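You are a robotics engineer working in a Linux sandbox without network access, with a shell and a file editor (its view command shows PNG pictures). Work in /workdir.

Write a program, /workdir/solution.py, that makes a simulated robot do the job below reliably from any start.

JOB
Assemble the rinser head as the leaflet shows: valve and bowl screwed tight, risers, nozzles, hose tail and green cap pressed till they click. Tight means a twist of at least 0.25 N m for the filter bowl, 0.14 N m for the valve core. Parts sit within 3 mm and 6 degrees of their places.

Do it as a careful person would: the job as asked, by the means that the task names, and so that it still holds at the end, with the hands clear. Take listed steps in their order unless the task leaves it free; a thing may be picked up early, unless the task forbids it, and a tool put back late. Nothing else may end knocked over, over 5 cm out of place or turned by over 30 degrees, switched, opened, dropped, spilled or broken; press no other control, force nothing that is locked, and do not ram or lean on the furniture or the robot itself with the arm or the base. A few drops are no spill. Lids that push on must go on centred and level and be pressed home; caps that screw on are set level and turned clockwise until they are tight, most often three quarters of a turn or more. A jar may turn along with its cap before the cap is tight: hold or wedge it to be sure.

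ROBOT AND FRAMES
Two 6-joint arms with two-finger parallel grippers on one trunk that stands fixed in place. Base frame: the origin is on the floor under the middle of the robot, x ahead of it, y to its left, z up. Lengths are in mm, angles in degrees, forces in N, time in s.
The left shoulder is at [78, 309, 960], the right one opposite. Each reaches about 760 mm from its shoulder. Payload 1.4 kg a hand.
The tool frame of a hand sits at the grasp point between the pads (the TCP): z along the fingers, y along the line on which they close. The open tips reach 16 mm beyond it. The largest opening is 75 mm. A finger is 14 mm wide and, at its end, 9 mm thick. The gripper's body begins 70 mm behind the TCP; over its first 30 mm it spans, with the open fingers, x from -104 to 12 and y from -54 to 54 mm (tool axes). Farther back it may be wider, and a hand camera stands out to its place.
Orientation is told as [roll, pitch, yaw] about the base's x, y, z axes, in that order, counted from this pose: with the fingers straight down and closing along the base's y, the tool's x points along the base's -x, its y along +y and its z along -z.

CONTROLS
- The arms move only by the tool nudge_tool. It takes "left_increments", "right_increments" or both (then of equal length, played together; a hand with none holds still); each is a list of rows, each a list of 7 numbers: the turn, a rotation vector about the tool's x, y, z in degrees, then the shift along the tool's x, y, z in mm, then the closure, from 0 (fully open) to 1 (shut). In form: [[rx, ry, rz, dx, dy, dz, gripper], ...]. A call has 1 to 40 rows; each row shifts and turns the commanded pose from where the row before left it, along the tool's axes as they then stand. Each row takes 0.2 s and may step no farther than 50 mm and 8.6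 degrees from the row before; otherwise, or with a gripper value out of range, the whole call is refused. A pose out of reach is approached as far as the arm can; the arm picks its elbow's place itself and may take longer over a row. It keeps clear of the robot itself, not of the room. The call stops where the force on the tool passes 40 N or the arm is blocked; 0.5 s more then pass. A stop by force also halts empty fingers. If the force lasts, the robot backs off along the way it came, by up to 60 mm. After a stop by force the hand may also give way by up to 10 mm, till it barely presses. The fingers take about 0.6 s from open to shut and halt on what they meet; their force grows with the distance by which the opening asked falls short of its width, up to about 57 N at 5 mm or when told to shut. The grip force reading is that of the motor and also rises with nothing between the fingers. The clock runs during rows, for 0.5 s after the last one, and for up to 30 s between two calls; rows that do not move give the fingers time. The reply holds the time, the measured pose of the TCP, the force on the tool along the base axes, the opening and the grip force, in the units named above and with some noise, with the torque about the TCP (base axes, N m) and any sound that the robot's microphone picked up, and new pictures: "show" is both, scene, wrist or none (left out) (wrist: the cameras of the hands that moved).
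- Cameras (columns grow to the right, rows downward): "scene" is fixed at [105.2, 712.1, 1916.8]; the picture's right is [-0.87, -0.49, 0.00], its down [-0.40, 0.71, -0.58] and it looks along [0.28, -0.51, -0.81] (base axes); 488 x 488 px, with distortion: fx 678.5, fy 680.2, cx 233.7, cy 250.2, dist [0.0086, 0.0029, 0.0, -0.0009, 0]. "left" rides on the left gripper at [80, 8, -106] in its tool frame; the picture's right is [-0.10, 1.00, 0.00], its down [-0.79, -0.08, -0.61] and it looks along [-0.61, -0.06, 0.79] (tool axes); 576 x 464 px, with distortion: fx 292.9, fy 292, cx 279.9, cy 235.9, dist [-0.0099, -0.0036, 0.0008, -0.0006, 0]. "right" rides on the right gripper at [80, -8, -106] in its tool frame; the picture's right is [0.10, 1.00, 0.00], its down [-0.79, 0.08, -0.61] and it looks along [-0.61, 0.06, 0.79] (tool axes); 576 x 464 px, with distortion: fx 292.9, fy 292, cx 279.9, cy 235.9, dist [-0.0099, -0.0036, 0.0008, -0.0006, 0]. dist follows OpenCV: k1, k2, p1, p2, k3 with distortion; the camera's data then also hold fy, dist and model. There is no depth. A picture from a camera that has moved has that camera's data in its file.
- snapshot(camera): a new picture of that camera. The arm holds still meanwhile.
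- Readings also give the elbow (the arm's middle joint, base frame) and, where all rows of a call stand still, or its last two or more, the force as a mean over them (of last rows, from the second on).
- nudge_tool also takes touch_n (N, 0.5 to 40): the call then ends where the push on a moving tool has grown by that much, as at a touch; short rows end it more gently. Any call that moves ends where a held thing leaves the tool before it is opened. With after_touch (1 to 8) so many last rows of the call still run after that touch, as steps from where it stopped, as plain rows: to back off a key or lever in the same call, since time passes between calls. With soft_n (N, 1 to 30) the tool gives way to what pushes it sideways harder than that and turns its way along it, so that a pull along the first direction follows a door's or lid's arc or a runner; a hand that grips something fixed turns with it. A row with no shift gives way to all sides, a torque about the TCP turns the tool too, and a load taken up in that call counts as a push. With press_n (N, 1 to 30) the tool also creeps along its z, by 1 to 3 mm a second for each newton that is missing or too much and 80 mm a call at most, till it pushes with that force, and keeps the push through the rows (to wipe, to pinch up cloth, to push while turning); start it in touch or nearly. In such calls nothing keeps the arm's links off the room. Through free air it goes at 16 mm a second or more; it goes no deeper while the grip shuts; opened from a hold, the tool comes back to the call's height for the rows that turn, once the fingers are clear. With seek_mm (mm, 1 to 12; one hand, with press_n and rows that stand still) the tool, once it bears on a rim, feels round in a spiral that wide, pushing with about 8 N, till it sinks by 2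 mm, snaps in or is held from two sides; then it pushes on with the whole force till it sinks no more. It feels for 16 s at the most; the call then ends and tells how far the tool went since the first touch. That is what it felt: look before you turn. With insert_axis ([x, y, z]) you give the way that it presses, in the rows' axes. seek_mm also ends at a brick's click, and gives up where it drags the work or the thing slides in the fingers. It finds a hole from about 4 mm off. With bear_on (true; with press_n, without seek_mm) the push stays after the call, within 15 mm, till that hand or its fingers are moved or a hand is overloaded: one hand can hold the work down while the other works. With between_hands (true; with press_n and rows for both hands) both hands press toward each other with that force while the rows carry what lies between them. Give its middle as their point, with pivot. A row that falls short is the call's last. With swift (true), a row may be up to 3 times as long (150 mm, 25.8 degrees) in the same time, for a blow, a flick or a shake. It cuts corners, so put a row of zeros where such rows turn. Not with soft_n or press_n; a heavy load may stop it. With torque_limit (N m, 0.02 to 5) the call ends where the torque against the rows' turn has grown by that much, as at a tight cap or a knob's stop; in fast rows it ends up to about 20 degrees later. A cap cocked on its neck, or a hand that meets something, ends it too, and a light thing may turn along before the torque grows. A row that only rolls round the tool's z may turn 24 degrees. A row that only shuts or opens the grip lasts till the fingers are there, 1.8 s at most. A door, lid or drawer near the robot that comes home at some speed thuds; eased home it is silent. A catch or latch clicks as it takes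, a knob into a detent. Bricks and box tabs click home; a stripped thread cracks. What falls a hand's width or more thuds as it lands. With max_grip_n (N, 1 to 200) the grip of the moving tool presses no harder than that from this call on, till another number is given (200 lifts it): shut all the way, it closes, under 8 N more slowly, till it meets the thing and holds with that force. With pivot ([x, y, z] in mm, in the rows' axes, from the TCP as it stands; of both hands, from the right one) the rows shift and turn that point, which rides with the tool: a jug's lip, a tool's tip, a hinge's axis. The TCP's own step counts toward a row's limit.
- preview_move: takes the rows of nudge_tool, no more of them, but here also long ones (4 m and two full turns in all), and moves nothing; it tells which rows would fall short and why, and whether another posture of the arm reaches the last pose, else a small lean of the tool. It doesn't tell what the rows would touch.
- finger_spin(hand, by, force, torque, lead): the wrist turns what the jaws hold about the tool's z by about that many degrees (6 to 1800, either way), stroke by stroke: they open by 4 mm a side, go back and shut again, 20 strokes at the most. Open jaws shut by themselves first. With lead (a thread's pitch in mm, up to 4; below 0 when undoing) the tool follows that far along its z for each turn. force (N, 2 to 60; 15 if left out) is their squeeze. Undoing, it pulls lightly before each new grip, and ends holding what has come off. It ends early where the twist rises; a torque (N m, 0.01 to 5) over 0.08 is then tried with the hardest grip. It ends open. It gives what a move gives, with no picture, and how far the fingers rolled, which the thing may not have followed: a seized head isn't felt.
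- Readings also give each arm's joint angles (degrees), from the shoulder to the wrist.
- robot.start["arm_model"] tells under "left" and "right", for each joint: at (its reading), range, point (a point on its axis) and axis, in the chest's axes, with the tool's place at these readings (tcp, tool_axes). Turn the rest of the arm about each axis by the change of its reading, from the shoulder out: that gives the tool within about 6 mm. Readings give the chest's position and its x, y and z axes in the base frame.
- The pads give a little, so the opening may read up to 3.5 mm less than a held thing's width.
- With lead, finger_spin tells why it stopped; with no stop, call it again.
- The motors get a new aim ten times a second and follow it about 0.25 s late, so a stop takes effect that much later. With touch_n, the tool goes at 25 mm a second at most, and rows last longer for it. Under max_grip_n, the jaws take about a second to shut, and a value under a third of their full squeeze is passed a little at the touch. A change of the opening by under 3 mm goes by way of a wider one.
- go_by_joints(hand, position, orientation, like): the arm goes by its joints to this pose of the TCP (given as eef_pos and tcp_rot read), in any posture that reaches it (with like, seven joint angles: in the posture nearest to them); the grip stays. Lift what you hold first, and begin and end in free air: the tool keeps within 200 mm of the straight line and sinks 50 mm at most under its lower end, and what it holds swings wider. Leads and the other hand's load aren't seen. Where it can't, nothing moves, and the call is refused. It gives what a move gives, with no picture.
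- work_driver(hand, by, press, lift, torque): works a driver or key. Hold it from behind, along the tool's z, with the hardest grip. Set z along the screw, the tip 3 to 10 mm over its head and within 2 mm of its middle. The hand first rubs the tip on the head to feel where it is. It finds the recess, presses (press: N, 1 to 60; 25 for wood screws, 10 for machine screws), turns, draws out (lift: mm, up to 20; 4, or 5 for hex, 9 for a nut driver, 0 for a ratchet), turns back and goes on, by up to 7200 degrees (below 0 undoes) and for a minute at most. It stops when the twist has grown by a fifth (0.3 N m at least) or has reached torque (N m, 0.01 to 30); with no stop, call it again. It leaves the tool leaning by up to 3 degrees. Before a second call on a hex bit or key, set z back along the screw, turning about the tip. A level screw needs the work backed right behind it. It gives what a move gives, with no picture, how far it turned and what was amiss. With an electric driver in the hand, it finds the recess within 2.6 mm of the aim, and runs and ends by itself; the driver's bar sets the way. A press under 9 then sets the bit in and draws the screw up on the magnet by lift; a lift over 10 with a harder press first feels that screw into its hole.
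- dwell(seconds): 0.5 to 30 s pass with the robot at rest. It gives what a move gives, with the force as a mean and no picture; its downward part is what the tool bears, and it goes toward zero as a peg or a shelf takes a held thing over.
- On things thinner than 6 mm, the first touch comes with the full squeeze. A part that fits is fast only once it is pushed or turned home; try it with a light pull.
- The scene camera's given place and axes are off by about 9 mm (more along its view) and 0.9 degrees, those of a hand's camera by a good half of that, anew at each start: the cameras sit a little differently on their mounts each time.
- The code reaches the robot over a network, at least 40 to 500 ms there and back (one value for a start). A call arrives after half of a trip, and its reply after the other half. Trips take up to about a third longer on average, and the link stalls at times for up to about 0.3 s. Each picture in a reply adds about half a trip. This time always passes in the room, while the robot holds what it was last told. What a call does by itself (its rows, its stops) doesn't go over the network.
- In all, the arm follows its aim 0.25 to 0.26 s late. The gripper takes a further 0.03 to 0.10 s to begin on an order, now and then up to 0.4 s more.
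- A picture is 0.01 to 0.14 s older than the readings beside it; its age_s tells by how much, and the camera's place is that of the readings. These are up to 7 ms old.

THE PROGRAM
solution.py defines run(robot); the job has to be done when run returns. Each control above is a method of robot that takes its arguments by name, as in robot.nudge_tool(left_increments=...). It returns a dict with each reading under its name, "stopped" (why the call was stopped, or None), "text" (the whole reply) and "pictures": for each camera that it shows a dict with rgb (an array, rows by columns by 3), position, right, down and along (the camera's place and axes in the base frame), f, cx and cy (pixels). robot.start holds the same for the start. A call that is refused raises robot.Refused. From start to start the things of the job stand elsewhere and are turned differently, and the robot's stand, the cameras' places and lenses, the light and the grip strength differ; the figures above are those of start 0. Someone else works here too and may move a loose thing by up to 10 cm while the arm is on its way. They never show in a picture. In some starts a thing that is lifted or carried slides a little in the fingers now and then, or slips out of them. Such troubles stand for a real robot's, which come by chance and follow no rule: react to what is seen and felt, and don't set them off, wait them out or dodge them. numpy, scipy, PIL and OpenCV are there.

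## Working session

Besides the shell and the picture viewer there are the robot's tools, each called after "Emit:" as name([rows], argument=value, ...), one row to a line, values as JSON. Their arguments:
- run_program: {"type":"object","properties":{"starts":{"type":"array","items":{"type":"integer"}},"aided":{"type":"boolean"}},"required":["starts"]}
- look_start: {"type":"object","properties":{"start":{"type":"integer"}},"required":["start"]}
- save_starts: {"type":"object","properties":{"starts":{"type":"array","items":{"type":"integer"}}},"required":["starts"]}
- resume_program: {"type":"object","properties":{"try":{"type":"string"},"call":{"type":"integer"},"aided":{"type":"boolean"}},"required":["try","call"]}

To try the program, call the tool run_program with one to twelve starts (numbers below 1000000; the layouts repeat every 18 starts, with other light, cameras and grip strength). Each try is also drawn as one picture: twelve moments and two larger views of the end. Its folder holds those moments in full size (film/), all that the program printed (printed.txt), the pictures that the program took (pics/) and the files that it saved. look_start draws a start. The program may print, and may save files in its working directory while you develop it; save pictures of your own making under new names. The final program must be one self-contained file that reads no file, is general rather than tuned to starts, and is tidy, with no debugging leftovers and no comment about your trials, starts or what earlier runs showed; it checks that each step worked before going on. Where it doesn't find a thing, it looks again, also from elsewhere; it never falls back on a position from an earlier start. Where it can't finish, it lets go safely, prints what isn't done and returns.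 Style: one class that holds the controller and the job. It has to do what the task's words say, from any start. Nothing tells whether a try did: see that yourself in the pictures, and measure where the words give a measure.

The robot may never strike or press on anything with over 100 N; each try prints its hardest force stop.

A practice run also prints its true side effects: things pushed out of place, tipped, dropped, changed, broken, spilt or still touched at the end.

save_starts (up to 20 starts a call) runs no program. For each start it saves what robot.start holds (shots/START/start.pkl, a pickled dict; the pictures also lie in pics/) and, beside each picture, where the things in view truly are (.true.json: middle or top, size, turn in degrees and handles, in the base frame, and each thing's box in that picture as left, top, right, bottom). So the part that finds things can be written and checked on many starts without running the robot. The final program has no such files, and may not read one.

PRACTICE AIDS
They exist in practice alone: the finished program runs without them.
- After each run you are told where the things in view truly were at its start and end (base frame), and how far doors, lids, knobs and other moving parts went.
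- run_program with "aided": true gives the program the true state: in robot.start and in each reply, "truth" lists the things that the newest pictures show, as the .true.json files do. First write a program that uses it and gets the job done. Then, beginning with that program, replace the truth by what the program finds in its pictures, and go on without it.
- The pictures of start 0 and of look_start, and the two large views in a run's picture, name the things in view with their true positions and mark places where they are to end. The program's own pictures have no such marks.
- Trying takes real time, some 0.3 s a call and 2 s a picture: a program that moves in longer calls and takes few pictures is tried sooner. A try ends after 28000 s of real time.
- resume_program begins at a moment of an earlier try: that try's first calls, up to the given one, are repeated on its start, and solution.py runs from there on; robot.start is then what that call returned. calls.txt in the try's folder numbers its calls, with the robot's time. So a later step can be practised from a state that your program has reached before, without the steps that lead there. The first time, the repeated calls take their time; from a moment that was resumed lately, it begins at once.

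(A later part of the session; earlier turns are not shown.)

```bash
cd /workdir; sed -n 244,392p src/h_job.py
```

```text
            if place is not None:
                yield spins_of(part.kind, place)
            relief = self.relief([part])
            for stance in (np.eye(4), turn(Y * 90))[:1 if part.kind in ("bar", "seal") else 2]:
                yield from (spins_of(part.kind, pose) for pose in self.free_places(part.kind, stance, relief))
            for drop, pose in itertools.product((0, 8, 20), self.free_places(part.kind, part.pose, relief)):
                yield shift(z=drop) @ turns_of(part.kind, pose)

        place = next((pose for pose in (self.best_hold(hand, poses) for poses in choices()) if pose is not None), None)
        if place is None:
            raise Setback(f"there is no place to put the {part.kind} down")
        self.travel(hand, shift(z=30) @ place @ inv(part.in_hand))
        view = self.picture(hand)
        self.see_in_hand(view)
        self.take_bearings(view)
        goal = place @ inv(part.in_hand)
        self.approach(hand, goal, Z, (20, 12, 5))
        self.lower(hand, part.in_hand[:3, 3], 14)
        self.push(hand, part.in_hand[:3, 3], (1, 0), 1)
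        part.pose = frame((self.tool(hand) @ part.in_hand - place)[:3, 3] * [1, 1, 0]) @ place
        self.release(hand)

    def release(self, hand):
        """Opens the fingers and draws them back from the part."""
        part, self.held[hand] = self.held[hand], None
        self.set_gap(hand, self.opening(part, self.tool(hand), part.width))
        self.draw_back(hand)

    def draw_back(self, hand):
        tool = self.tool(hand)
        stations = [self.raised(hand, frame(self.way_back(tool) * rise) @ tool, 0) for rise in (0, 20, 55)]
        self.follow(hand, self.sweep(hand, stations, 12))

    # ------------------------------------------------------------ fitting

    def line_up(self, hand, step):
        """Brings the held part just over its seat; returns the tool's pose with the part's foot at the mouth."""
        part, manifold = self.held[hand], self.landmarks["manifold"].pose
        pose = self.best_hold(hand, self.seat_poses(step, manifold), True)
        if pose is None:
            raise Setback(f"the {part.kind} sits awry in the fingers")
        mouth = shift(*step.place[:2], step.mouth) @ frame(axes=(inv(manifold) @ pose)[:3, :3])
        above = max(heights_on(self.relief([part]), pose[:3, 3])[0] - TABLE - step.mouth, 0)
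        self.goal[hand] = manifold @ mouth @ inv(part.in_hand)
        self.travel(hand, shift(z=above + 24) @ self.goal[hand])
        for last in (False, True):
            view = self.picture(hand)
            self.see_in_hand(view)
            self.face_manifold(view)
            part.pose = self.tool(hand) @ part.in_hand
            goal = self.see_seat(view, step) @ mouth @ inv(part.in_hand)
            if not last:
                self.approach(hand, goal, Z, (above + 15, above + 9, 9)[:2 + (above > 3)])
        return goal

    def dip(self, hand, goal, heights):
        """Lifts the held part and lowers it from one height over a pose to another, always in the same way.

        The joints all come from the same side each time, so friction holds them back by the same amount.
        """
        foot = self.held[hand].in_hand[:3, 3]
        level = self.steered(hand, goal, foot, 0 * Z)
        steering = self.steering(hand, foot, level)
        top, bottom = (level + height * steering[:, 2] for height in heights)
        aside = np.eye(6)[4] * np.copysign(1.0, steering[4, 2])
        rise = heights[0] - (apply(self.pose_at(hand, self.posture[hand]), foot) - apply(goal, foot))[2]
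        lifted, high = self.posture[hand] + max(rise, 0) * steering[:, 2], top + 6 * steering[:, 2]
        self.follow(hand, [lifted, high + aside, high + aside, (high + top + aside) / 2,
                           *np.linspace(top, bottom, int(np.ptp(heights) / 1.5) + 2)])

    def try_seat(self, hand, step, goal, enough):
        """Lowers the held part at a pose, after rehearsing that in the air; returns whether it has sunk in enough."""
        foot, clicks = self.held[hand].in_hand[:3, 3], max(self.clicks, len(self.clicking()))
        mouth, depth = apply(goal, foot), step.mouth - step.place[2] - step.slack

        def sunk():
            return mouth[2] - apply(self.tool(hand), foot)[2]

        def clicked():
            return step.manner == "click" and self.clicks > clicks

        for height, share in ((8, 0.9), (6, 0.6), (6, 0.4), (6, 0.35)):
            self.dip(hand, goal, (height + 4, height))
            miss = self.learn(hand, foot, mouth + Z * height, share)
            if norm(miss * [1, 1, 0.3]) < 1.1 and height < 8:
                break
        self.dip(hand, goal, (6, 0))
        self.lower(hand, foot, depth + (0 if step.slack else 7))
        if clicked() or sunk() > max(enough + 1, 7 * (step.kind in STIFF_FITS)):
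            return True
        self.press(hand, foot, mouth - Z * depth, step.brace, 17 if step.kind in STIFF_FITS else 8, clicks + 1)
        if clicked() or sunk() > enough:
            return True
        self.push(hand, foot, (3, 0), 1)
        self.follow(hand, [self.posture[hand] + rise * self.steering(hand, foot, self.posture[hand])[:, 2]
                           for rise in np.arange(3, max(sunk(), 0) + 13, 3)])
        return False

    def enter(self, hand, step):
        """Lowers the held part into its seat; where it lands on the rim, it is lifted and tried a little aside.

        The bowl sinks by little, but the cartridge guides it and the turning finds its thread: less is asked of it.
        """
        depth, clicks = step.mouth - step.place[2] - step.slack, None
        for count, spot in enumerate(likely_misses(self.tool(hand)[:3, 0])):
            if count % 2 == 0 or clicks != self.clicks:
                goal, clicks = self.line_up(hand, step), self.clicks
            enough = 2.4 - 1.2 * count if step.kind == "bowl" else max(0.62 * depth, 6 * (step.kind in STIFF_FITS))
            if self.try_seat(hand, step, frame(spot) @ goal, enough):
                return frame(spot) @ goal
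        raise self.balked(hand, f"the {step.kind} does not find its way in")

    def press(self, hand, point, end, brace, most, clicks):
        """Pushes a point of the tool down ever harder toward where it should end, till so many clicks have taken.

        It ends pushing lightly, since a pull undoes them.
        """
        force = 3

        def slant():
            aside = brace * self.landmarks["manifold"].pose[:3, 0]
            aside = aside + 0.5 * (end - apply(self.tool(hand), point)) * [1, 1, 0] / (force + 3)
            return aside * min(1, 0.45 / max(norm(aside), 0.01))

        while force < most - 1:
            stop, force = self.push(hand, point, (force, force + 2.5), 2, slant()), force + 2.5
            if apply(self.tool(hand), point)[2] < end[2] - 9:
                self.push(hand, point, (0, 0), 1)
                raise self.balked(hand, "nothing bears the push")
            if stop or self.clicks >= clicks:
                break
        self.push(hand, point, (min(force, 12), 4), 2, slant())

    def take_as_fitted(self, part, step):
        part.step, part.seat, part.secured = step, step.place.copy(), False
        part.turned, part.tight, part.stuck_at = 0.0, False, -np.inf
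        part.pose = self.landmarks["manifold"].pose @ frame(part.seat)
        return part

    def fit(self, hand, step):
        """Takes the held part to its seat, clicks it home if it is that sort, and looks whether it sits there."""
        part, foot = self.held[hand], self.held[hand].in_hand[:3, 3]
        end = apply(self.enter(hand, step), foot) - Z * (step.mouth - step.place[2])
        self.take_as_fitted(part, step)
        if step.kind == "bar" or self.clicks < len(self.clicking()) and step.kind not in STIFF_FITS:
            self.press(hand, foot, end, step.brace, 15, len(self.clicking()))
        elif step.kind not in STIFF_FITS:
            self.push(hand, foot, (4, 3), 1)
        self.release(hand)
```

```bash
cd /workdir; cat src/c_grasps.py; cat src/e_find.py
```

```text
# ---------------------------------------------------------------- the hand's shape, and the ways to hold a part

FULL_GAP = 75.0
LEAST_SPARE = 4.0  # between an open finger and the part
PARK = {hand: tool_pose((270, -470 * SIDE[hand], 1000), 0) for hand in HANDS}


def box_points(low, high, step):
    """Points over the faces of a box."""
    spans = [np.linspace(a, b, int(np.ceil((b - a) / step)) + 1) for a, b in zip(low, high)]
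    points = np.stack(np.meshgrid(*spans), -1).reshape(-1, 3)
    return points[((points == low) | (points == high)).any(1)]


def hand_points():
    """Points on the shut hand in the tool's frame: x, y, z, the room that each needs, and its finger's side."""
    rows = []
    for z in (16, 10, 4, -2, -8, -14, -20, -26, -32, -38, -44, -50):
        back = np.interp(-z, [-16, 0, 15, 30, 38, 50], [-6, -18, -37, -64, -79, -99])
        thick = np.interp(-z, [-16, 14, 38, 48], [6, 10, 19, 25])
        outer = np.linspace(back, 7, int((7 - back) / 15) + 2 if z % 12 == 4 else 2)
        spots = [(7, 0), (back, 0), *((x, thick) for x in outer), *[(back, thick / 2)] * (z < -25)]
        rows += [(x, side * y, z, np.interp(-z, [-16, 0, 30], [0, 1, 3]), side) for x, y in spots for side in (1, -1)]
    body = np.vstack([box_points((-104, -56, -100), (12, 56, -70), 20), box_points((66, -18, -124), (88, 18, -92), 18),
                      box_points((12, -12, -150), (70, 12, -110), 30), box_points((-90, -46, -215), (2, 46, -125), 46)])
    body = body[(body[:, 2] > -75) | (body[:, 2] < -95) | (body[:, 0] > 60)]
    return np.vstack([rows, np.c_[body, np.tile([5, 0], (len(body), 1))]])


HAND = hand_points()


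def hand_at(gap):
    return HAND[:, :3] + HAND[:, 4:] * Y * gap / 2


# Where a part is pinched: height on its axis, width there, and how much less good than the best place that is.
PINCHES = {"riser": ((46, 16, 0), (32, 16, 1)), "nozzle": ((13.5, 18, 0),), "cartridge": ((45, 30, 0), (30, 30, 1)),
           "bowl": ((46, 48, 0), (32, 48, 1)), "core": ((23, 25, 0),), "cap": ((14, 34, 0),),
           "tail": ((21, 20, 0),), "seal": ((2, 48, 0),)}
GRASP_LEEWAY = {"nozzle": (1.6, 2.2, 1.8), "seal": (2.2, 1.6, 1.5), "cap": (2.2, 2.5, 2), "core": (2, 2.5, 2.2),
                "tail": (1.8, 2.5, 2.2)}  # by how much the tool may miss these small pinches, along its axes
BITE = {"seal": 1.2}  # how much deeper the fingers aim where the thin ring would flip out from their very tips
SQUEEZE = {"seal": 20}  # N


def grasps_of(kind):
    """The ways to hold a part: the tool's pose in the part's frame, the width, a cost, and if it can be fitted so."""
    grasps, body = [], HAND[HAND[:, 2] < -60, :3]

    def add(pose, width, cost, fits, depths):
        for depth in depths:
            tool = pose @ shift(z=-depth)
            if distance_to(SHAPES[kind], apply(tool, body)).min() > 8:
                grasps.append(Record(pose=tool, width=width, fits=fits, cost=cost + 0.08 * depth + 3 * (depth > 13)))

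    if kind == "bar":
        for along, lean in itertools.product(range(-75, 76, 25), range(-30, 51, 10)):
            add(tool_pose((along, 0, 15), 0, lean), 26, abs(along) / 30 + (lean / 35) ** 2, along == 0, (3, 8, 12))
        return grasps
    depths = {"seal": (11, 14), "nozzle": (4, 8, 11, 12.5)}.get(kind, (3, 7, 11))
    for (height, width, cost), lean in itertools.product(PINCHES[kind], np.arange(-180, 180, 7.5)):
        steep = min(abs(lean), 180 - abs(lean)) if kind == "seal" else 0
        add(tool_pose((0, 0, height), 0, lean), width, cost + (steep / 20) ** 2, True, depths)
    if kind not in ("seal", "cap"):
        add(shift(z=HEIGHT[kind] / 2) @ turn(X * 90), HEIGHT[kind], 3, False, (3, 7, 11))
    return grasps


GRASPS = {kind: grasps_of(kind) for kind in PARTS}


def any_pinches(part):
    """Ways to take a part from above just as it lies, good only for moving it."""
    grasps, middle = [], middle_of(part)
    for azimuth, lean, depth in itertools.product(range(0, 360, 15), range(-30, 46, 15), (7, 11)):
        tool = inv(part.pose) @ tool_pose(middle, azimuth, lean)
        across = apply(inv(tool), CORNERS[part.kind])[:, 1]
        if np.ptp(across) < FULL_GAP - 10:
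            grasps.append(Record(pose=tool @ shift(0, (across.min() + across.max()) / 2, -depth), width=np.ptp(across),
                                 fits=False, cost=np.ptp(across) / 5 + 0.08 * depth))
    return grasps


def centred(in_hand, grasp):
    """A part's pose in the tool's frame, once the shutting fingers have centred it and turned it square to them."""
    miss = untwist(in_hand @ grasp.pose)
    return twist(miss * [1, 0, 1, 0, 1, 0]) @ inv(grasp.pose)


def spins_of(kind, pose):
    """The part's pose, turned about its own axis in every way that looks the same."""
    if kind == "bar":
        return np.array([pose, pose @ turn(Z * 180)])
    level = np.degrees(np.arctan2(pose[2, 1], pose[2, 0])) if abs(pose[2, 2]) < 0.99 else -heading(pose[:, 0])
    return np.array([pose @ turn(Z * (level + spin)) for spin in range(0, 360, 10)])


def turns_of(kind, pose):
    """The part's pose, turned about the vertical as far as it keeps to the same patch of floor."""
    middle = apply(pose, Z * HEIGHT[kind] / 2)
    yaws = range(0, 360, 15 if kind != "bar" and abs(pose[2, 2]) > 0.9 else 180)
    return np.array([frame(middle) @ turn(Z * yaw) @ frame(-middle) @ pose for yaw in yaws])


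def seat(kind, at, foot, mouth, manner, slack=0.0, twist_needed=0.0, turn=0.0):
    """Where a part goes on the manifold: the heights over the deck of its foot there, and of what it enters.

    The fingers may let go of it by the slack short of that. A push beyond the risers would lever the bar off them, so
    it is braced: slanted toward the bar's middle.
    """
    brace = -0.2 * np.sign(at[0]) * (kind == "nozzle" and abs(at[0]) > abs(RISER_PORTS[0][0]))
    return Record(kind=kind, place=np.array([*at, DECK + foot]), mouth=DECK + mouth, manner=manner, slack=slack,
                  brace=brace, twist_needed=twist_needed, turn=turn)


LEAFLET = (*(seat("riser", port, -12.6, 1.8, "click") for port in RISER_PORTS),
           seat("bar", (0, 46), 35.4, 47.4, "rest"),
           *(seat("nozzle", (x, 46), 53.6, 61.4, "click") for x in sorted(BAR_HOLES, key=abs, reverse=True)),
           seat("seal", NECK, 0, 11, "rest", 5),
           seat("cartridge", NECK, -0.6, 14.4, "rest"),
           seat("bowl", NECK, 7.4, 11, "screw", twist_needed=0.25, turn=1090),
           seat("core", VALVE_BOSS, -4.6, 6.3, "screw", twist_needed=0.14, turn=1250),
           seat("cap", VALVE_BOSS, 21.9, 31.4, "click"),
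           seat("tail", HOSE_PORT, -11.6, 1.8, "click"))
COVERS = {"bar": ("riser",), "bowl": ("seal", "cartridge")}  # what each of these hides once it is fitted
THREAD_DEPTH = 4.0  # about how far the screwed parts sink over their turn
STROKE_STEP, SCREW_PUSH = 4, 14
PATIENCE = 24  # moves and setbacks that one step may take
TIME_LIMIT = 4500  # s
STIFF_FITS = ("nozzle", "cap")  # these have to be pushed from their mouths on
POKE_GAP = {"riser": 8.0, "tail": 4.0}  # the fingertips press on a tube's wall, not into its bore


def likely_misses(ahead, count=12):
    """Offsets at which to try a seat in turn, each the likeliest one left; sight errs most in the way ahead."""
    span = np.arange(-7, 7.1, 0.5)
    spots = np.stack(np.meshgrid(span, span, 0.0), -1).reshape(-1, 3)
    along = spots @ unit(ahead * [1, 1, 0])
    belief = (1 + along ** 2 / 9 + (norm(spots, axis=1) ** 2 - along ** 2) / 5) ** -3
    catches = 0.9 / (1 + (norm(spots[:, None] - spots, axis=-1) / 1.4) ** 5)
    for _ in range(count):
        best = (catches @ belief).argmax()
        belief *= 1 - catches[best]
        yield spots[best]


# Where the left hand's camera looks from at first (x, y, z, azimuth, lean); the right one mirrors it.
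SURVEY = ((330, 430, 1000, 0, 0), (500, 440, 990, 10, 22), (440, 430, 960, -80, -10), (430, 230, 960, -75, -5),
          (500, 170, 990, -20, 25), (340, 150, 1000, -15, 0), (430, 150, 960, 65, 0))

RELIEF_CORNER, RELIEF_CELL, RELIEF_RINGS = np.array([100.0, -700.0]), 2.0, (0, 4, 8, 16)


def heights_on(relief, points):
    """Heights under points, each the greatest within one of the rings; far below where nothing is known."""
    return sample(relief, (points[..., :2] - RELIEF_CORNER) / RELIEF_CELL, cv2.INTER_NEAREST)


def room_on(relief, poses, points, needs):
    """For each pose, by how much points that ride with it clear the relief, beyond what they need."""
    placed = points.astype(np.float32) @ np.swapaxes(poses[:, :3, :3], 1, 2).astype(np.float32) + poses[:, None, :3, 3]
    over = placed[..., 2:] - heights_on(relief, placed)
    return (np.maximum(over, np.float32([-99, 1.5, 5, 10])).min(-1) - needs).min(-1)


def crowding(relief, tools, width, leeway):
    """For each pose of the tool round a part so wide, the cost of what stands near the hand; endless where it hits."""
    cost, tips = np.zeros(len(tools)), HAND[:, 2] > 5
    for spare, which, wanted, scale, least in ((LEAST_SPARE, tips, 4, 2.5, -0.5), (0, tips, 0, 9, -0.5),
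                                               (LEAST_SPARE, ~tips, 9, 4, -0.5), (9, HAND[:, 4] * ~tips != 0, 6, 5, -99)):
        free = np.isfinite(cost)
        if free.any():
            room = room_on(relief, tools[free], hand_at(min(width + 2 * spare, FULL_GAP))[which], HAND[which, 3])
            cost[free] += np.where(room < least - leeway, np.inf, (np.clip(wanted - room, 0, 12) / scale) ** 2)
    return cost


def sounds_in(text):
    return [sound.strip() for line in re.findall(r"heard: (.*)", text) for sound in line.split(",")]


class Setback(Exception):
    """A step went otherwise than meant; the job looks again and tries anew."""


class Missing(Setback):
    """A thing, or a way to take it, was sought in every way and not found."""


    # ------------------------------------------------------------ finding the parts

    def things(self, but=()):
        return [thing for thing in [*self.landmarks.values(), *self.parts] if all(thing is not b for b in but)]

    def loose(self):
        return [part for part in self.parts if part.seat is None]

    def fitted(self):
        return [part for part in self.parts if part.seat is not None]

    def far_side(self):
        """How far ahead the bench is known to be clear of the leaflet's stand."""
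        return max([FAR_SIDE, *(apply(part.pose, CORNERS[part.kind])[:, 0].max() + 12 for part in self.loose())])

    def floor_under(self, points):
        """Height of the table, the board or the manifold under each point."""
        floor = np.full(points.shape[:-1], TABLE)
        for thing in self.landmarks.values():
            local = apply(inv(thing.pose), points)
            for solid in (s for s in SHAPES[thing.kind] if s.radii is None):
                over = (np.abs(local - solid.middle)[..., :2] < solid.half[:2] - 1).all(-1)
                floor = np.where(over, np.maximum(floor, TABLE + solid.middle[2] + solid.half[2]), floor)
        return floor

    def rested(self, kind, poses):
        """The poses, raised or lowered till the part touches what is beneath it, though not by its very rim."""
        points = CORNERS[kind] @ np.swapaxes(poses[..., :3, :3], -1, -2) + poses[..., None, :3, 3]
        outward = (points - points.mean(-2, keepdims=True)) * [1, 1, 0]
        points, poses = points - unit(outward) * np.minimum(norm(outward, axis=-1, keepdims=True), 3.5), poses.copy()
        poses[..., 2, 3] += (self.floor_under(points) - points[..., 2]).max(-1)
        return poses

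    def likely_spots(self, kind, views, count, near, within):
        """Places on the bench where the views agree on a part's colour, the likeliest first."""
        cell = 4.0
        xs, ys = (np.arange(low + 8, high - 8, cell) for low, high in BENCH.T)
        if near is None:
            xs = xs[xs < FAR_SIDE]
        else:
            xs, ys = xs[np.abs(xs - near[0]) < within + 30], ys[np.abs(ys - near[1]) < within + 30]
        grid = np.stack(np.meshgrid(xs, ys, TABLE), -1)[:, :, 0]
        grid[..., 2] = self.floor_under(grid)
        votes = 0
        for height in {min(RADIUS[kind], HEIGHT[kind] / 2), HEIGHT[kind] / 2}:
            points, total, seen = grid + Z * height, 0, 0.5
            for view in views:
                pixels = pixels_of(view, points)
                weight = sample(view.bench, pixels, cv2.INTER_NEAREST) * (300 / norm(points - view.eye[:3, 3], axis=-1))
                total, seen = total + weight * share_of(view, COLOUR[KEY_COLOUR[kind]], pixels), seen + weight
            level = total / seen
            for thing in self.things():
                if thing.kind != "board":
                    level[distance_to(SHAPES[thing.kind], apply(inv(thing.pose), points)) < 4] = 0
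            votes = np.maximum(votes, level)
        blur = (0.8 if kind == "seal" else 0.35) * SIZE[kind] / cell
        votes = cv2.GaussianBlur(votes ** 2, (0, 0), blur) - 0.8 * cv2.GaussianBlur(votes ** 2, (0, 0), 2.5 * blur)
        peaks = (votes == cv2.dilate(votes, np.ones((5, 5)))) & (votes > 0.008) & (inland_at(self.inland, grid) > 3)
        if near is not None:
            peaks &= norm(grid[..., :2] - near[:2], axis=-1) < within
        return grid[peaks][np.argsort(-votes[peaks])[:count]]

    def best_views(self, views, point, count):
        """The views that show a point and its surroundings best."""
        def worth(view):
            pixels = pixels_of(view, point + 15 * ring(8))
            return sample(view.bench, pixels, cv2.INTER_NEAREST).mean() / norm(point - view.eye[:3, 3])

        return [view for view in sorted(views, key=worth, reverse=True)[:count] if worth(view) > 0]

    def refined(self, kind, pose, views, screens, lean=0.0):
        """A resting part fitted to its edges near a pose, free to lean by about so much."""
        def fitted(pose, reaches):
            for rounds in (reaches[:-2], reaches[-2:]):
                pose = pose if lean else self.rested(kind, pose)
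                middle = apply(pose, Z * HEIGHT[kind] / 2)
                fit = fit_shape(SHAPES[kind], views, lambda x: frame(middle) @ twist(x) @ frame(-middle) @ pose,
                                [6, 6, 3 if lean else 1.2, lean + 0.01, lean + 0.01, 10], rounds, screens)
                pose = fit.pose
            return rated(kind, fit, views, screens)

        fits = [fitted(pose, (9, 4, 3, 2, 1.5))]
        if kind in SHINY:
            middle, span = apply(pose, Z * HEIGHT[kind] / 2), np.arange(-9, 9.1, 1.2)
            places = np.array([frame(middle + [dx, dy, 0]) for dx in span for dy in span])
            rows = [places @ turn(Z * yaw) @ frame(-middle) @ pose for yaw in ((0,) if pose[2, 2] > 0.99 else (-9, 0, 9))]
            fits.append(fitted(np.concatenate(rows)[match_map(kind, rows, views, screens).argmax()], (3, 2, 1.5)))
        fit = max(fits, key=lambda fit: fit.score)
        score = fit.score + (0.4 * jet_shown(fit.pose, views) if kind == "nozzle" else 0)
        return Record(kind=kind, pose=fit.pose, seat=None, lost=False, net=fit.net, score=score)

    def screens_near(self, spot, size, but):
        return [thing for thing in self.things(but)
                if thing.kind != "board" and norm(middle_of(thing) - spot) < SIZE[thing.kind] + size + 60]

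    def identify(self, kind, views, spot, but=(), tilts=None):
        """The pose near a spot in which a part of this kind suits the views best, or None."""
        views, screens = self.best_views(views, spot + Z * 10, 4), self.screens_near(spot, SIZE[kind], but)
        steps = np.arange(-3, 4) * np.clip(SIZE[kind] / 8, 3, 6)
        places = np.array([frame(spot + [dx, dy, 0]) for dx in steps for dy in steps])
        tries = []
        for tilt in (tilts or TILTS[kind]) if views else ():
            yaws = range(0, 180, 6) if kind == "bar" else range(0, 360, 20) if tilt % 180 else (0,)
            for yaw in yaws[:len(yaws) // 2] if tilt == 90 and kind in BOTH_WAYS_UP else yaws:
                poses = self.rested(kind, places @ turn(Z * yaw) @ turn(Y * tilt) @ shift(z=-HEIGHT[kind] / 2))
                net = colour_match(kind, poses, views, screens)[0]
                tries.append((net.max(), tilt, poses[net.argmax()]))
        tries.sort(key=lambda attempt: -attempt[0])
        chosen = []
        for net, tilt, pose in tries:
            alike = [angle_between(pose[:3, 2], other[:3, 2]) for other_tilt, other in chosen if other_tilt == tilt]
            if net > 0.5 * tries[0][0] > 0 and len(alike) < 2 and min(alike, default=180) > 70:
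                chosen.append((tilt, pose))
        fits = [self.refined(kind, pose, views, screens) for _, pose in chosen]
        most = max([fit.net for fit in fits] + [1])
        best = max(fits, key=lambda fit: fit.score + 0.5 * fit.net / most + 0.05 * fit.pose[2, 2], default=None)
        if best and (tilts or kind != "seal"):
            leaning = self.refined(kind, best.pose, views, screens, 2.5 if kind == "bar" else 6)
            if leaning.score > best.score + 0.12 and angle_between(leaning.pose[:3, 2], best.pose[:3, 2]) > 1.5:
                return leaning
        return best

    def credit(self, fit):
        """By how much a sighting of a part is better than it has to be.

        It is less where such a part has been sought in vain, and for white at the foot of the leaflet's stand.
        """
        middle = middle_of(fit)
        misled = sum(old.kind == fit.kind and norm(middle_of(old) - middle) < 45 for old in self.forgotten)
        astray = max(middle[0] - FAR_SIDE + 30, 0) / 30 if KEY_COLOUR[fit.kind] == "white" else 0
        return fit.score - LEAST_SCORE.get(fit.kind, 0.9) - 0.4 * misled - astray

    def search(self, kind, views, count, near=None, within=np.inf, tilts=None, lenience=0.0):
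        """Up to so many loose parts of a kind, apart from those already known."""
        fits, found, least = [], [], LEAST_SCORE.get(kind, 0.9) - lenience
        for spot in self.likely_spots(kind, views, count + (3 if tilts else 8), near, within):
            fits += [fit for fit in [self.identify(kind, views, spot, (), tilts)] if fit and fit.score > least]
            found = []
            for fit in sorted(fits, key=self.credit, reverse=True):
                points = apply(fit.pose, SKIN[kind].points)
                others = [thing for thing in self.things() + found if thing.kind != "board"]
                if all(np.mean(distance_to(SHAPES[o.kind], apply(inv(o.pose), points)) < 1) < 0.12 for o in others):
                    found.append(fit)
            if sum(self.credit(fit) > 0.35 for fit in found) >= count:
                break
        return found[:count]
```

```bash
cd /workdir; cat dev/srv.py dev/ck.py dev/br.py dev/lint.py dev/ed.py; python3 dev/lint.py
```

```text
exec(open('/workdir/dev/boot.py').read())
class Dev(RinserAssembly): pass
def survey_ck(name):
    f=sorted(glob.glob(f'/workdir/cache/ck/{name.replace("_","_start")}_[45]?_*.pkl'))[0]; d,extra,n=pickle.load(open(f,'rb'))
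    J=RinserAssembly.__new__(RinserAssembly); J.__dict__.update(d); J.found=J.parts; J.parts=[]; V=extra['views']
    for v in V:
        e=v.eye; J.develop(v); v.eye=e; v.bench=over_bench(v,J.inland)
    T=pickle.load(open(f'/workdir/cache/{int(name.split("_")[1])%18}.pkl','rb'))[2]
    return J,V,T
ALL=sorted({os.path.basename(f).replace('start','').rsplit('_',2)[0] for f in glob.glob('/workdir/cache/ck/0[2-9][0-9]_start*_[45][09]_*.pkl') if os.path.getsize(f)>1e6})
def cands(J,V,T,kind):
    for spot in J.likely_spots(kind,V,PARTS[kind]+8,None,np.inf):
        f=J.identify(kind,V,spot)
        if f:
            m=middle_of(f); ok=any(t['kind']==kind and norm(m-t['centre'])<12 for t in T)
            print('  ',kind,spot[:2],m.round(),'tilt %.0f'%angle_between(f.pose[:3,2],Z),'sc %.2f net %.0f'%(f.score,f.net),'TRUE' if ok else '')
if __name__=='__main__':
    J,V,T=survey_ck(sys.argv[1])
    for k,n in PARTS.items():
        if k in sys.argv[2:]: cands(J,V,T,k); print([(t['centre'],t['tilt']) for t in T if t['kind']==k])
        J.parts+=[p for p in J.found if p.kind==k]
exec(open('/workdir/dev/boot.py').read())
class Dev(RinserAssembly): pass
def state(run,n,after=False):
    fs=sorted(glob.glob(f'/workdir/cache/ck/{run}_*.pkl'),key=lambda f:int(f.split('_')[-2]))
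    f=[f for f in fs if int(f.split('_')[-2])>=n][0] if after else [f for f in fs if int(f.split('_')[-2])<=n][-1]
    d,extra,_=pickle.load(open(f,'rb')); J=RinserAssembly.__new__(RinserAssembly); J.__dict__.update(d); return J
"usage: br.py RUNPREFIX : one-line story of each run"
import sys,glob,re
for d in sorted(glob.glob(f'/workdir/runs/{sys.argv[1]}*'),key=lambda d:int(re.findall(r'start(\d+)',d)[0])):
    out=[]
    try: L=open(d+'/log.txt').read().split('\n')
    except OSError: continue
    for l in L:
        w=l.split()
        if not w: continue
        if w[0]=='MOVE': out.append(('' if w[3]=='final' else '~')+w[1][:3]+w[2][0].upper()+(w[w.index('>')+1] if w[3]=='final' else ''))
        elif w[0]=='TRY': out.append('+' if w[2]=='True' else '-')
        elif w[0]=='POKE': out.append('poke-'+w[1][:3])
        elif w[0]=='FOUND' and w[1]!='13': out.append('FOUND'+w[1])
        elif w[0] in('SETBACK','GAVE'): out.append('<'+l.split('|')[0][8:].replace('the ','')[:34].strip()+'>')
        elif w[0]=='stroke': out.append('s' if w[-1]=='False' else f'TIGHT{w[1]}')
        elif w[0]=='LOOKFOR': out.append('LOOK-'+w[1][:3])
        elif w[0] in('END','ABORT','cpu','Traceback'): out.append(' '.join(w[:5]))
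        elif 'heard' in l: out+=[x.upper() for x in re.findall(r'pop|thud|crack',l)]
        elif 'stopped' in l: out.append('STOP')
        elif w[:2]==['##','GAP']: out.append('GAP')
        elif w[:2]==['##','track'] and w[-1]!='same': out.append(w[-1])
    print(re.findall(r'start(\d+)',d)[0]+':',re.sub(r'(s )+s',lambda m:f's*{m.group().count("s")}',' '.join(out)).replace(' +','+').replace(' -','-')[:int(sys.argv[2]) if len(sys.argv)>2 else 700])
import ast,sys,glob,dis,builtins,re,types
src=open(sys.argv[1]).read() if len(sys.argv)>1 else ''.join(open(f).read() for f in sorted(glob.glob('/workdir/src/[a-z]_*.py')))
G={}; code=compile(src,'x','exec'); exec(code,G); used=set()
def walk(c):
    for i in dis.get_instructions(c):
        if i.opname in('LOAD_GLOBAL','LOAD_NAME'):
            used.add(i.argval)
            if i.opname=='LOAD_GLOBAL' and i.argval not in G and not hasattr(builtins,i.argval): print('undefined',i.argval,c.co_name)
    for k in c.co_consts:
        if isinstance(k,types.CodeType): walk(k)
walk(code); print('unused globals',[n for n in G if n not in used and n not in('run','__builtins__','__doc__')])
T=ast.parse(src); A=[n for n in ast.walk(T) if isinstance(n,ast.Attribute) and isinstance(n.value,ast.Name) and n.value.id=='self']
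st={n.attr for n in A if isinstance(n.ctx,ast.Store)}|set(vars(G['RinserAssembly'])); ld={n.attr for n in A if isinstance(n.ctx,ast.Load)}
print('undefined attrs',ld-st,'unused',{a for a in st-ld if a[0]!='_'})
for f in ast.walk(T):
    if isinstance(f,ast.FunctionDef):
        N=[n for n in ast.walk(f) if isinstance(n,ast.Name)]; u=({n.id for n in N if isinstance(n.ctx,ast.Store)}|{a.arg for a in f.args.args})-{n.id for n in N if isinstance(n.ctx,ast.Load)}-{'_','self'}
        if u: print('unused local',f.name,u)
import inspect
for n in ast.walk(T):
    if isinstance(n,ast.Call) and not any(isinstance(a,ast.Starred) for a in n.args) and all(k.arg for k in n.keywords):
        f=n.func; fn=G.get(f.id) if isinstance(f,ast.Name) else getattr(G['RinserAssembly'],f.attr,None) if isinstance(f,ast.Attribute) and isinstance(f.value,ast.Name) and f.value.id=='self' else None
        if isinstance(fn,types.FunctionType) and fn.__code__.co_filename=='x':
            try: inspect.signature(fn).bind(*[0]*(len(n.args)+isinstance(f,ast.Attribute)),**{k.arg:0 for k in n.keywords})
            except TypeError as e: print('bad call',fn.__name__,n.lineno,e)
print('long',[(i+1,len(l)) for i,l in enumerate(src.split('\n')) if len(l)>120],'lines',src.count('\n'))
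import os; os.chdir('/workdir')
def sub(f,a,b):
    f=f if '/' in f else next('src/'+x for x in sorted(os.listdir('src')) if x.startswith(f))
    s=open(f).read(); assert s.count(a)==1,(f,s.count(a),a); open(f,'w').write(s.replace(a,b))
def between(f,a,b,new):
    f=f if '/' in f else next('src/'+x for x in sorted(os.listdir('src')) if x.startswith(f))
    s=open(f).read(); i=s.index(a); j=s.index(b,i+1) if b else len(s); open(f,'w').write(s[:i]+new+s[j:])
unused globals []
undefined attrs set() unused {'work'}
long [(219, 122), (294, 122), (557, 122), (857, 121), (1227, 122), (1378, 121), (1415, 121), (1493, 131), (1495, 124), (1592, 121), (1926, 122)] lines 2391
```

```bash
cd /workdir; cat src/f_motion.py src/g_plan.py
```

```text
    # ------------------------------------------------------------ moving

    def motors_for(self, hand, poses):
        """The motors' angles that truly put the tool at these poses."""
        q = inverse(hand, frame(-self.error[hand][6:9]) @ inv(self.fix[hand]) @ poses) - self.error[hand][:6]
        return 2 * q - bent(q, 0)

    def pose_at(self, hand, q):
        return self.fix[hand] @ true_forward(hand, bent(q, 0), self.error[hand])

    def note(self, reading):
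        """Takes in the robot's reply, and counts the clicks in it."""
        self.reading, sounds = reading, sounds_in(reading["text"])
        self.clicks += sounds.count("snap") - sounds.count("pop")
        self.pops += sounds.count("pop")

    def play(self, hand, aims, **options):
        """Sends the arm's aim through these poses; returns why it stopped, if it did."""
        rows, last = [], self.aim[hand]
        for aim in aims:
            step = untwist(inv(last) @ aim)
            count = int(max(norm(step[:3]) / 48, norm(step[3:]) / 8.4)) + 1
            for between in [last @ twist(step * k / count) for k in range(1, count + 1)]:
                row = untwist(inv(last) @ between)
                rows.append(([*map(float, np.roll(row, 3)), 1 - self.gap[hand] / FULL_GAP], between))
                last = between
        while rows:
            chunk, rows = rows[:40], rows[40:]
            try:
                self.note(self.robot.nudge_tool(**{hand + "_increments": [row for row, _ in chunk]}, **options))
            except self.robot.Refused as refusal:
                raise Setback(f"a move was refused ({refusal})") from refusal
            self.aim[hand] = chunk[-1][1]
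            if self.reading["stopped"]:
                self.aim[hand] = self.tool_reading(hand)
                self.posture[hand] = self.anchor[hand] = self.joints(hand)
            self.check_hold(hand)
            if self.reading["stopped"]:
                return self.reading["stopped"]
        return None

    def check_hold(self, hand):
        part = self.held[hand]
        if part and self.reading[hand + "_finger_gap"] < 0.4 * part.width:
            self.held[hand] = None
            if part.seat is None:
                part.pose, part.lost = self.rested(part.kind, self.tool(hand) @ part.in_hand), True
            raise Setback(f"the {part.kind} slipped out of the fingers")

    def follow(self, hand, path, loads=0.0, **options):
        """Moves the joints along a path of angles, each one aimed ahead by what friction and loads hold it back."""
        aims = []
        for q, load in zip(np.add(path, self.bias[hand]), loads * np.ones(np.shape(path))):
            moves = np.abs(q - self.anchor[hand]) > 0.1
            self.sense[hand] = np.where(moves, np.sign(q - self.anchor[hand]), self.sense[hand])
            self.anchor[hand] = np.where(moves, q, self.anchor[hand])
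            aims.append(q + load + self.sense[hand] * (JOINT_LAG + BACKLASH))
        self.posture[hand] = path[-1]
        return self.drive(hand, aims + aims[-1:], **options)

    def drive(self, hand, aims, **options):
        """Sends the arm's aim through these joint angles, which are kept clear of the joints' ends."""
        return self.play(hand, [forward(hand, q) for q in np.clip(aims, JOINT_LOW + 1, JOINT_HIGH - 1)], **options)

    def restate_aim(self, hand):
        """Tells the robot the arm's aim outright: stops and rows that fall short put the count of rows off."""
        aim = self.aim[hand]
        angles = Rotation.from_matrix(aim[:3, :3] @ FINGERS_DOWN).as_euler("xyz", degrees=True)
        try:
            self.note(self.robot.go_by_joints(hand=hand, position=aim[:3, 3].tolist(), orientation=angles.tolist(),
                                              like=list(self.reading[hand + "_joint angles"])))
        except self.robot.Refused:
            pass

    def steering(self, hand, point, q):
        """Joint angles per mm that shift a point of the tool by elbow and wrist, which stick least."""
        slopes = slopes_of(lambda change: apply(forward(hand, q + change), point), 6)[1] * [0, 0, 1, 1, 1, 0]
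        return slopes.T @ inv(slopes @ slopes.T + 0.1 * np.eye(3))

    def steered(self, hand, goal, point, offset):
        """Joint angles that put a point of the tool off its place in a pose, if possible with the shoulder as there."""
        q, target = self.raised(hand, goal, 0), apply(goal, point) + offset
        start = q = np.where(np.abs(q - self.posture[hand]) < [0.4, 0.7, 0, 0, 0, 0], self.posture[hand], q)
        for _ in range(4):
            q = q + self.steering(hand, point, q) @ (target - apply(self.pose_at(hand, q), point))
        if joint_margin(q) > 0.5 and np.abs(q - start).max() < 3 + 0.35 * norm(offset):
            return q
        return self.raised(hand, frame(offset) @ goal, 0)

    def balked(self, hand, what):
        """Notes that the pose which a hand is making for has gone badly, so that plans avoid it; returns the setback."""
        self.spoilt[hand].append(self.goal[hand])
        self.shaken |= any(norm(middle_of(part) - self.goal[hand][:3, 3]) < 130 for part in self.fitted())
        return Setback(what)

    def bad_record(self, hand, tools):
        """A cost for tool poses that are like those that have gone badly."""
        return sum(7.0 * ((norm(tools[..., :3, 3] - pose[:3, 3], axis=-1) < 20)
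                          & ((tools[..., :3, :3] * pose[:3, :3]).sum((-1, -2)) > 2.9)) for pose in self.spoilt[hand])

    def learn(self, hand, point, meant, share=0.8):
        """Makes up from now on for a share of what a point of the tool has missed its place by.

        The shoulder is left where it has stuck, and leant downward into its friction so that it stays there.
        """
        miss = meant - apply(self.tool(hand), point)
        if norm(miss) > 25 or norm(miss) > 10 and norm(self.reading[hand + "_ft_force"]) > 8:
            raise self.balked(hand, f"the {hand} hand met something")
        bias = np.clip(self.bias[hand] + share * self.steering(hand, point, self.posture[hand]) @ miss, -3.5, 3.5)
        bias[:2] = (self.joints(hand) + USUAL_BIAS - self.posture[hand])[:2]
        self.bias[hand], self.sense[hand][:2] = bias, (0, 0.5)
        self.anchor[hand] = np.r_[(self.posture[hand] + bias)[:2], self.anchor[hand][2:]]
        return miss

    def approach(self, hand, goal, way, heights, point=None):
        """Comes toward a pose along a way through free air, in steps that each make up for the last one's miss."""
        self.goal[hand] = goal
        if point is None:
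            point = self.held[hand].in_hand[:3, 3] if self.held[hand] else np.zeros(3)
        for height in heights:
            q = self.steered(hand, goal, point, way * height)
            if self.follow(hand, self.sweep(hand, [self.posture[hand], q], 7)):
                raise self.balked(hand, f"the {hand} hand met something")
            miss = self.learn(hand, point, apply(goal, point) + way * height, 0.7)
        return miss

    def ease(self, hand):
        """Takes the joints to be where they are meant to be, with nothing learnt; returns an aim that leaves them so."""
        self.posture[hand], self.bias[hand] = self.motors_for(hand, self.tool(hand)), USUAL_BIAS
        self.sense[hand], self.anchor[hand] = np.zeros(6), self.posture[hand] + USUAL_BIAS
        return self.anchor[hand]

    def arrive(self, hand, goal, leeway):
        """Takes the tool the last bit to a pose, till it is within the leeway along each of its axes.

        The joints are aimed a little short of what friction takes, and farther only when they stay stuck.
        """
        miss = self.approach(hand, goal, Z, (leeway[2] / 2,)) - Z * leeway[2] / 2
        shares, stuck = np.zeros(6), np.zeros(6)
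        for count in range(14):
            if norm(miss @ goal[:3, :3] / leeway) < 1 + 0.06 * count or shares.max() > 1.7:
                break
            aim, before = self.ease(hand), self.joints(hand)
            steering = self.steering(hand, np.zeros(3), aim)
            if abs(miss[2]) > 0.6 * leeway[2]:
                step = steering @ np.clip(miss, -5, 5)
            else:
                step = np.r_[0, 0, 0, np.linalg.pinv(inv(steering[2:5])[:2, 1:]) @ miss[:2], 0]
            step *= np.abs(step) > 0.12
            shares = np.where(step * stuck > 0, shares + 0.35, 0)
            self.drive(hand, [aim + 0.85 * step + np.sign(step) * JOINT_LAG * (CREEP_SHARE + shares)] * 2)
            stuck = step * (np.abs(self.joints(hand) - before) < np.clip(0.4 * np.abs(step), 0.05, 0.25))
            miss = (goal - self.tool(hand))[:3, 3]
        self.ease(hand)
        if np.max(np.abs(miss @ goal[:3, :3]) - leeway) > 2.5:
            raise self.balked(hand, f"the {hand} hand's fingers met something")

    def lower(self, hand, point, most):
        """Lowers a point of the tool in small steps, till it rests on something or has been sent that far."""
        levels, clicks = [apply(self.tool(hand), point)[2]], self.clicks
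        for _ in range(int(most / 2)):
            stop = self.follow(hand, [self.posture[hand] - 2 * self.steering(hand, point, self.posture[hand])[:, 2]])
            levels.append(apply(self.tool(hand), point)[2])
            if stop or self.clicks != clicks or len(levels) > 2 and levels[-3] - levels[-1] < 1.8:
                break

    def load(self, hand, point, force, q):
        """How far to aim the joints ahead of their angles to push with a force at a point of the tool."""
        return force @ slopes_of(lambda change: apply(forward(hand, q + change), point), 6)[1] / STIFFNESS

    def push(self, hand, point, forces, rows=3, slant=np.zeros(3)):
        """Takes the downward push at a point of the tool from one force to another, slanted by so much."""
        aim = self.ease(hand)
        loads = np.outer(np.linspace(*forces, rows + 1)[1:], self.load(hand, point, slant - Z, aim))
        return self.drive(hand, aim + loads)

    def sweep(self, hand, stations, step):
        """Joint angles through some postures, the tool moving by about so many mm a row."""
        path = []
        for start, goal in zip(stations, stations[1:]):
            poses = [forward(hand, start + (goal - start) * share) for share in np.linspace(0, 1, 7)]
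            ways = [untwist(inv(a) @ b) for a, b in zip(poses, poses[1:])]
            count = int(6 * max(max(norm(way[:3]), 5.5 * norm(way[3:])) for way in ways) / step) + 1
            path += [start + (goal - start) * k / count for k in range(1, count + 1)]

    def travel(self, hand, goal):
        """Takes the tool to a pose elsewhere, with the other arm parked."""
        other = HANDS[1 - HANDS.index(hand)]
        if goal is not PARK[hand] and norm(self.tool(other)[:3, 3] - PARK[other][:3, 3]) > 60:
            self.travel(other, PARK[other])
        self.fix[hand] = np.eye(4)
        self.go(hand, goal)

    def go(self, hand, goal):
        """Takes the tool to a pose by the lowest way that clears everything."""
        self.bias[hand] = USUAL_BIAS
        part, start = self.held[hand], self.tool(hand)
        points, needs = hand_at(max(self.reading[hand + "_finger_gap"], self.gap[hand]) + 10), HAND[:, 3]
        if part:
            points = np.vstack([points, apply(part.in_hand, CORNERS[part.kind][::4])])
            needs = np.r_[needs, np.zeros(len(points) - len(needs))]
        relief, ways = self.relief([part]), []
        ends = min(12, room_on(relief, np.array([start, goal]), points, needs).min() - 1)
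        for level in (0, *range(830, 1011, 30)):
            stations = [self.raised(hand, start, max(level - start[2, 3], 0)), self.raised(hand, goal, max(level - goal[2, 3], 0))]
            path = self.sweep(hand, [self.posture[hand], *stations, self.raised(hand, goal, 0)], 28 if part else 42)
            room = room_on(relief, np.array([self.pose_at(hand, q) for q in self.sweep(hand, stations, 15)]), points, needs)
            ways.append((min(room.min(), 14 if level else ends), path))
            if room.min() >= (14 if level else max(ends, 5)):
                ways = ways[-1:]
                break
        stop = self.follow(hand, max(ways, key=lambda way: way[0])[1])
        if stop:
            raise Setback(f"the {hand} arm was stopped on its way ({stop})")
        self.restate_aim(hand)

    def raised(self, hand, pose, by):
        """Joint angles for a pose raised by so much, and drawn toward the shoulder if it has to be."""
        inward = unit((SHOULDER[hand] - pose[:3, 3]) * [1, 1, 0])
        for back in (0, 10, 25, 50):
            q = self.motors_for(hand, frame(Z * by + inward * back) @ pose)
            if joint_margin(q) > -3:
                return q
        return np.clip(q, JOINT_LOW, JOINT_HIGH) if np.isfinite(q).all() else self.joints(hand)

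    def set_gap(self, hand, gap, **options):
        self.gap[hand] = float(np.clip(gap, 0, FULL_GAP))
        self.play(hand, [self.aim[hand]] * 2, **options)

    def still_view(self, hand):
        """A view from a hand's camera, taken once the arm has come to rest."""
        for _ in range(3):
            before = self.tool_reading(hand)
            self.play(hand, [self.aim[hand]], show="wrist")
            if norm(untwist(inv(before) @ self.tool_reading(hand))) < 1.5:
                break
        return self.raw_view(hand)

    def picture(self, hand):
        return self.develop(self.still_view(hand))

    def survey(self):
        """Looks over the bench with both hands, and learns their calibration from it."""
        views = []
        for hand in HANDS:
            self.travel(hand, PARK[hand])
        for hand in HANDS:
            for x, y, z, azimuth, lean in SURVEY:
                self.travel(hand, tool_pose((x, -y * SIDE[hand], z), -azimuth * SIDE[hand], lean))
                views.append(self.still_view(hand))
        for hand in HANDS:
            self.know_camera([view for view in views if view.hand == hand])
        self.calibrate([self.develop(view) for view in views])
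        return views

    # ------------------------------------------------------------ planning

    def relief(self, but=()):
        """A height map of the bench with its things and the leaflet's stand, widened by each ring."""
        xs = RELIEF_CORNER[0] + RELIEF_CELL * np.arange(380)
        heights = np.tile(np.clip(TABLE + 2 * (xs - self.far_side()), TABLE, 1010), (700, 1)).astype(np.float32)
        solids = []
        for thing in self.things(but):
            for solid in (s for s in SHAPES[thing.kind] if s.half[2] > 0):
                points = apply(thing.pose, hull_of(solid))
                solids.append((points[:, 2].max(), (points[:, :2] - RELIEF_CORNER) / RELIEF_CELL))
        for top, cells in sorted(solids, key=lambda solid: solid[0]):
            cv2.fillConvexPoly(heights, cv2.convexHull(np.round(16 * cells).astype(np.int32)), float(top), shift=4)
        sizes = [2 * int(ring_size / RELIEF_CELL) + 1 for ring_size in RELIEF_RINGS]
        return np.dstack([cv2.dilate(heights, cv2.getStructuringElement(cv2.MORPH_ELLIPSE, (n, n))) for n in sizes])

    def hold_costs(self, hand, grasps, poses, relief, fitting=False, leeway=0.0):
        """For each grasp and each pose of a part, how awkward that is for the hand, and the tool's pose."""
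        tools = poses @ np.array([grasp.pose for grasp in grasps])[:, None]
        q = self.motors_for(hand, tools)
        margin = np.minimum(joint_margin(q), joint_margin(self.motors_for(hand, shift(z=30) @ tools)) + 3)
        lean = np.degrees(np.arccos(np.clip(-tools[..., 2, 2], -1, 1)))
        tip = np.degrees(np.arcsin(np.clip(np.abs(tools[..., 2, 1]), 0, 1)))
        cost = (lean / 32) ** 2 + (tip / 12) ** 2 + (np.maximum(18 - margin, 0) / 9) ** 2 + (q[..., 5] / 120) ** 2
        cost += (np.maximum(tools[..., 2, 0], 0) / 0.4) ** 2 + (np.maximum(40 - q[..., 3], 0) / 14) ** 2 * (1 + fitting)
        cost += (np.maximum(58 - q[..., 2], 0) / 11) ** 2  # a stretched arm comes to rest less surely
        cost += fitting * ((lean / 14) ** 2 + (lean / 19) ** 4 + (tip / 2) ** 2)
        cost[(margin < 2 - leeway) | (lean > 85) | (tip > 35)] = np.inf
        if fitting:
            cost[[not grasp.fits for grasp in grasps]] = np.inf
        cost += self.bad_record(hand, tools)
        widths = np.array([grasp.width for grasp in grasps])
        for width in np.unique(widths):
            mine = np.isfinite(cost) & (widths == width)[:, None]
            cost[mine] += crowding(relief, tools[mine], width, leeway)
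        return cost, tools

    def holds(self, hand, grasps, poses, relief, fitting=False):
        """For each grasp of a part that may have any of these poses, the least cost and the tool's pose for it."""
        cost, tools = self.hold_costs(hand, grasps, poses, relief, fitting)
        best = np.arange(len(cost)), cost.argmin(1)
        return cost[best], tools[best]

    def rack_places(self, kind, stance, relief):
        """Poses in which a part could stand so between the holes of the board's rack, where the hand has more room."""
        if "board" not in self.landmarks or kind in ("bar", "bowl") or abs(stance[2, 2]) < 0.99:
            return []
        stance = turn(X * 180 * (stance[2, 2] < 0))
        places = [self.rested(kind, self.landmarks["board"].pose @ shift(x, -78) @ stance) for x in (-100, -50, 50, 100)]
        return [pose for pose in places if heights_on(relief, apply(pose, BULK[kind]))[:, 2].max() < RACK_TOP + 1]

    def free_places(self, kind, stance, relief, away_from=None):
        """Poses in which a part could be put down so tilted, within both hands' reach where possible."""
        stance, lying = frame(axes=stance[:3, :3]), stance[2, 2] < 0.9
        grid = np.stack(np.meshgrid(np.arange(350, 600, 8.0), np.arange(-220, 221, 8.0), TABLE), -1).reshape(-1, 3)
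        grid[:, 2] = self.floor_under(grid)
        far = np.max([norm((grid - SHOULDER[hand])[:, :2], axis=1) for hand in HANDS], 0)
        if away_from is not None:
            far += 4 * np.maximum(170 - norm((grid - away_from)[:, :2], axis=1), 0)
        places = self.rack_places(kind, stance, relief) if kind == "seal" else []
        for yaw in range(0, 180, 30) if kind == "bar" else range(0, 360, 45) if lying else (0,):
            axes = turn(Z * yaw) @ stance @ shift(z=-HEIGHT[kind] / 2)
            cover = apply(axes, BULK[kind])
            if kind == "bar":
                feet = apply(axes, BULK[kind] * [0.4, 1, 1])
            else:
                feet = np.vstack([cover, cover + 7 * unit(cover * [1, 1, 0])])
            flat = np.abs(heights_on(relief, grid[:, None] + feet)[..., 0] - grid[:, 2:]).max(1) < 1
            above = heights_on(relief, grid[:, None] + cover) - grid[:, 2, None, None]
            crowd = heights_on(relief, grid[:, None] + (RADIUS[kind] + 22) * ring(12))[..., -1] - grid[:, 2:]
            inland = inland_at(self.inland, grid[:, None] + cover).min(1)
            cost = far + 3 * np.clip(crowd, 0, 40).mean(1) + 3 * np.maximum(110 - inland, 0)
            cost[(grid[:, 2] > TABLE + 15) & (kind != "bar")] = np.inf
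            cost[~flat | (above[..., 2].max(1) > 1) | (inland < (25 if kind == "bar" else 60))] = np.inf
            for _ in range(1 if lying else 2 if kind == "bar" else 3):
                if np.isfinite(cost.min()):
                    spot = grid[cost.argmin()]
                    places.append(self.rested(kind, frame(spot) @ axes))
                    cost[norm(grid - spot, axis=1) < 60] = np.inf
        return places

    def seat_poses(self, step, manifold):
        """The poses in which a part may be let go of at its seat; a far bar has to come a little askew."""
        pose = manifold @ frame(step.place + Z * step.slack)
        tips = (0, -2, 2, -4, 4, -6, 6) if step.kind == "bar" else (0,)
        return np.concatenate([spins_of(step.kind, pose @ turn(X * tip)) for tip in tips])

    def stop_at(self, grasps, poses, relief, fitting=False):
        """A place in a chain of moves, with each hand's holds there."""
        return Record(pose=poses[0], fitting=fitting, rest=np.inf, move=None,
                      holds={hand: self.holds(hand, grasps, poses, relief, fitting) for hand in HANDS})

    def link(self, part, grasps, start, goals):
        """Gives a stop the move to one of the goals that leaves the least cost to the end."""
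        own = np.array([grasp.cost for grasp in grasps])
        for goal, hand in itertools.product(goals, HANDS):
            cost = own + start.holds[hand][0] + goal.holds[hand][0] + goal.rest + 6
            best = cost.argmin()
            if goal is not start and cost[best] < start.rest:
                start.rest, start.move = cost[best], Record(
                    part=part, hand=hand, grasp=grasps[best], pick=start.holds[hand][1][best], cost=cost[best],
                    place=goal.holds[hand][1][best] @ inv(grasps[best].pose), final=goal.fitting)

    def move_toward(self, part, step, without=()):
        """The first move of the best chain of moves that takes a part to its seat by way of free places, or None."""
        relief, grasps = self.relief([part, *without]), GRASPS[part.kind]
        tips = range(-28, 29, 7) if part.kind == "bar" else (0,)  # the fingers roll a bar square to them as they shut
        rolled = [part.pose @ shift(z=15) @ turn(X * tip) @ shift(z=-15) for tip in tips]
        source = self.stop_at(grasps, np.concatenate([spins_of(part.kind, pose) for pose in rolled]), relief)
        if np.isinf([source.holds[hand][0] for hand in HANDS]).all():
            return None
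        stops = [self.stop_at(grasps, self.seat_poses(step, self.landmarks["manifold"].pose), relief, True)]
        stops[0].rest = 0
        stages = [(self.free_places, np.eye(4), 13), (self.rack_places, np.eye(4), 24),
                  (self.free_places, turn(Y * 90), 34), *[(self.rack_places, part.pose, 45)] * int(part.pose[2, 2] < 0)]
        self.link(part, grasps, source, stops)
        for places, stance, enough in stages[:1] if part.kind in ("bar", "seal") else stages:
            if source.rest > enough:
                stops += [self.stop_at(grasps, spins_of(part.kind, pose), relief)
                          for pose in places(part.kind, stance, relief)]
                for start in [*stops[1:] * 3, source]:
                    self.link(part, grasps, start, stops)
        return source.move

    def move_aside(self, part, away_from):
        """The best move that takes a part, just as it lies, to a free place far enough from a point, or None."""
        relief, grasps = self.relief([part]), any_pinches(part)
        stops = [self.stop_at(grasps, turns_of(part.kind, pose), relief)
                 for pose in self.free_places(part.kind, part.pose, relief, away_from)]
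        for stop in stops:
            stop.rest = 0
        source = self.stop_at(grasps, part.pose[None], relief)
        self.link(part, grasps, source, stops)
        return source.move

    def next_move(self, step):
        """What to move next for a step of the leaflet: one of its parts, or else what is in the way of one."""
        mine = [part for part in self.loose() if part.kind == step.kind]
        mine.sort(key=lambda part: norm(middle_of(part)[:2] - SHOULDER["right"][:2]) + 300 * (part.pose[2, 2] < 0.9))
        for part in mine:
            move = self.move_toward(part, step)
            if move:
                return move
        for part in mine:
            near = sorted(self.loose(), key=lambda other: norm(middle_of(other) - middle_of(part)))[1:5]
            for group in [*([other] for other in near), near[:2], near]:
                if self.move_toward(part, step, group):
                    moves = (self.move_aside(other, middle_of(part)) for other in group)
                    move = next(filter(None, moves), None)
                    if move:
                        return move
            move = self.move_aside(part, middle_of(part))
            if move:
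                return move
        for part in mine:
            part.lost = True
        raise Missing(f"no grasp reaches the {step.kind}")
```

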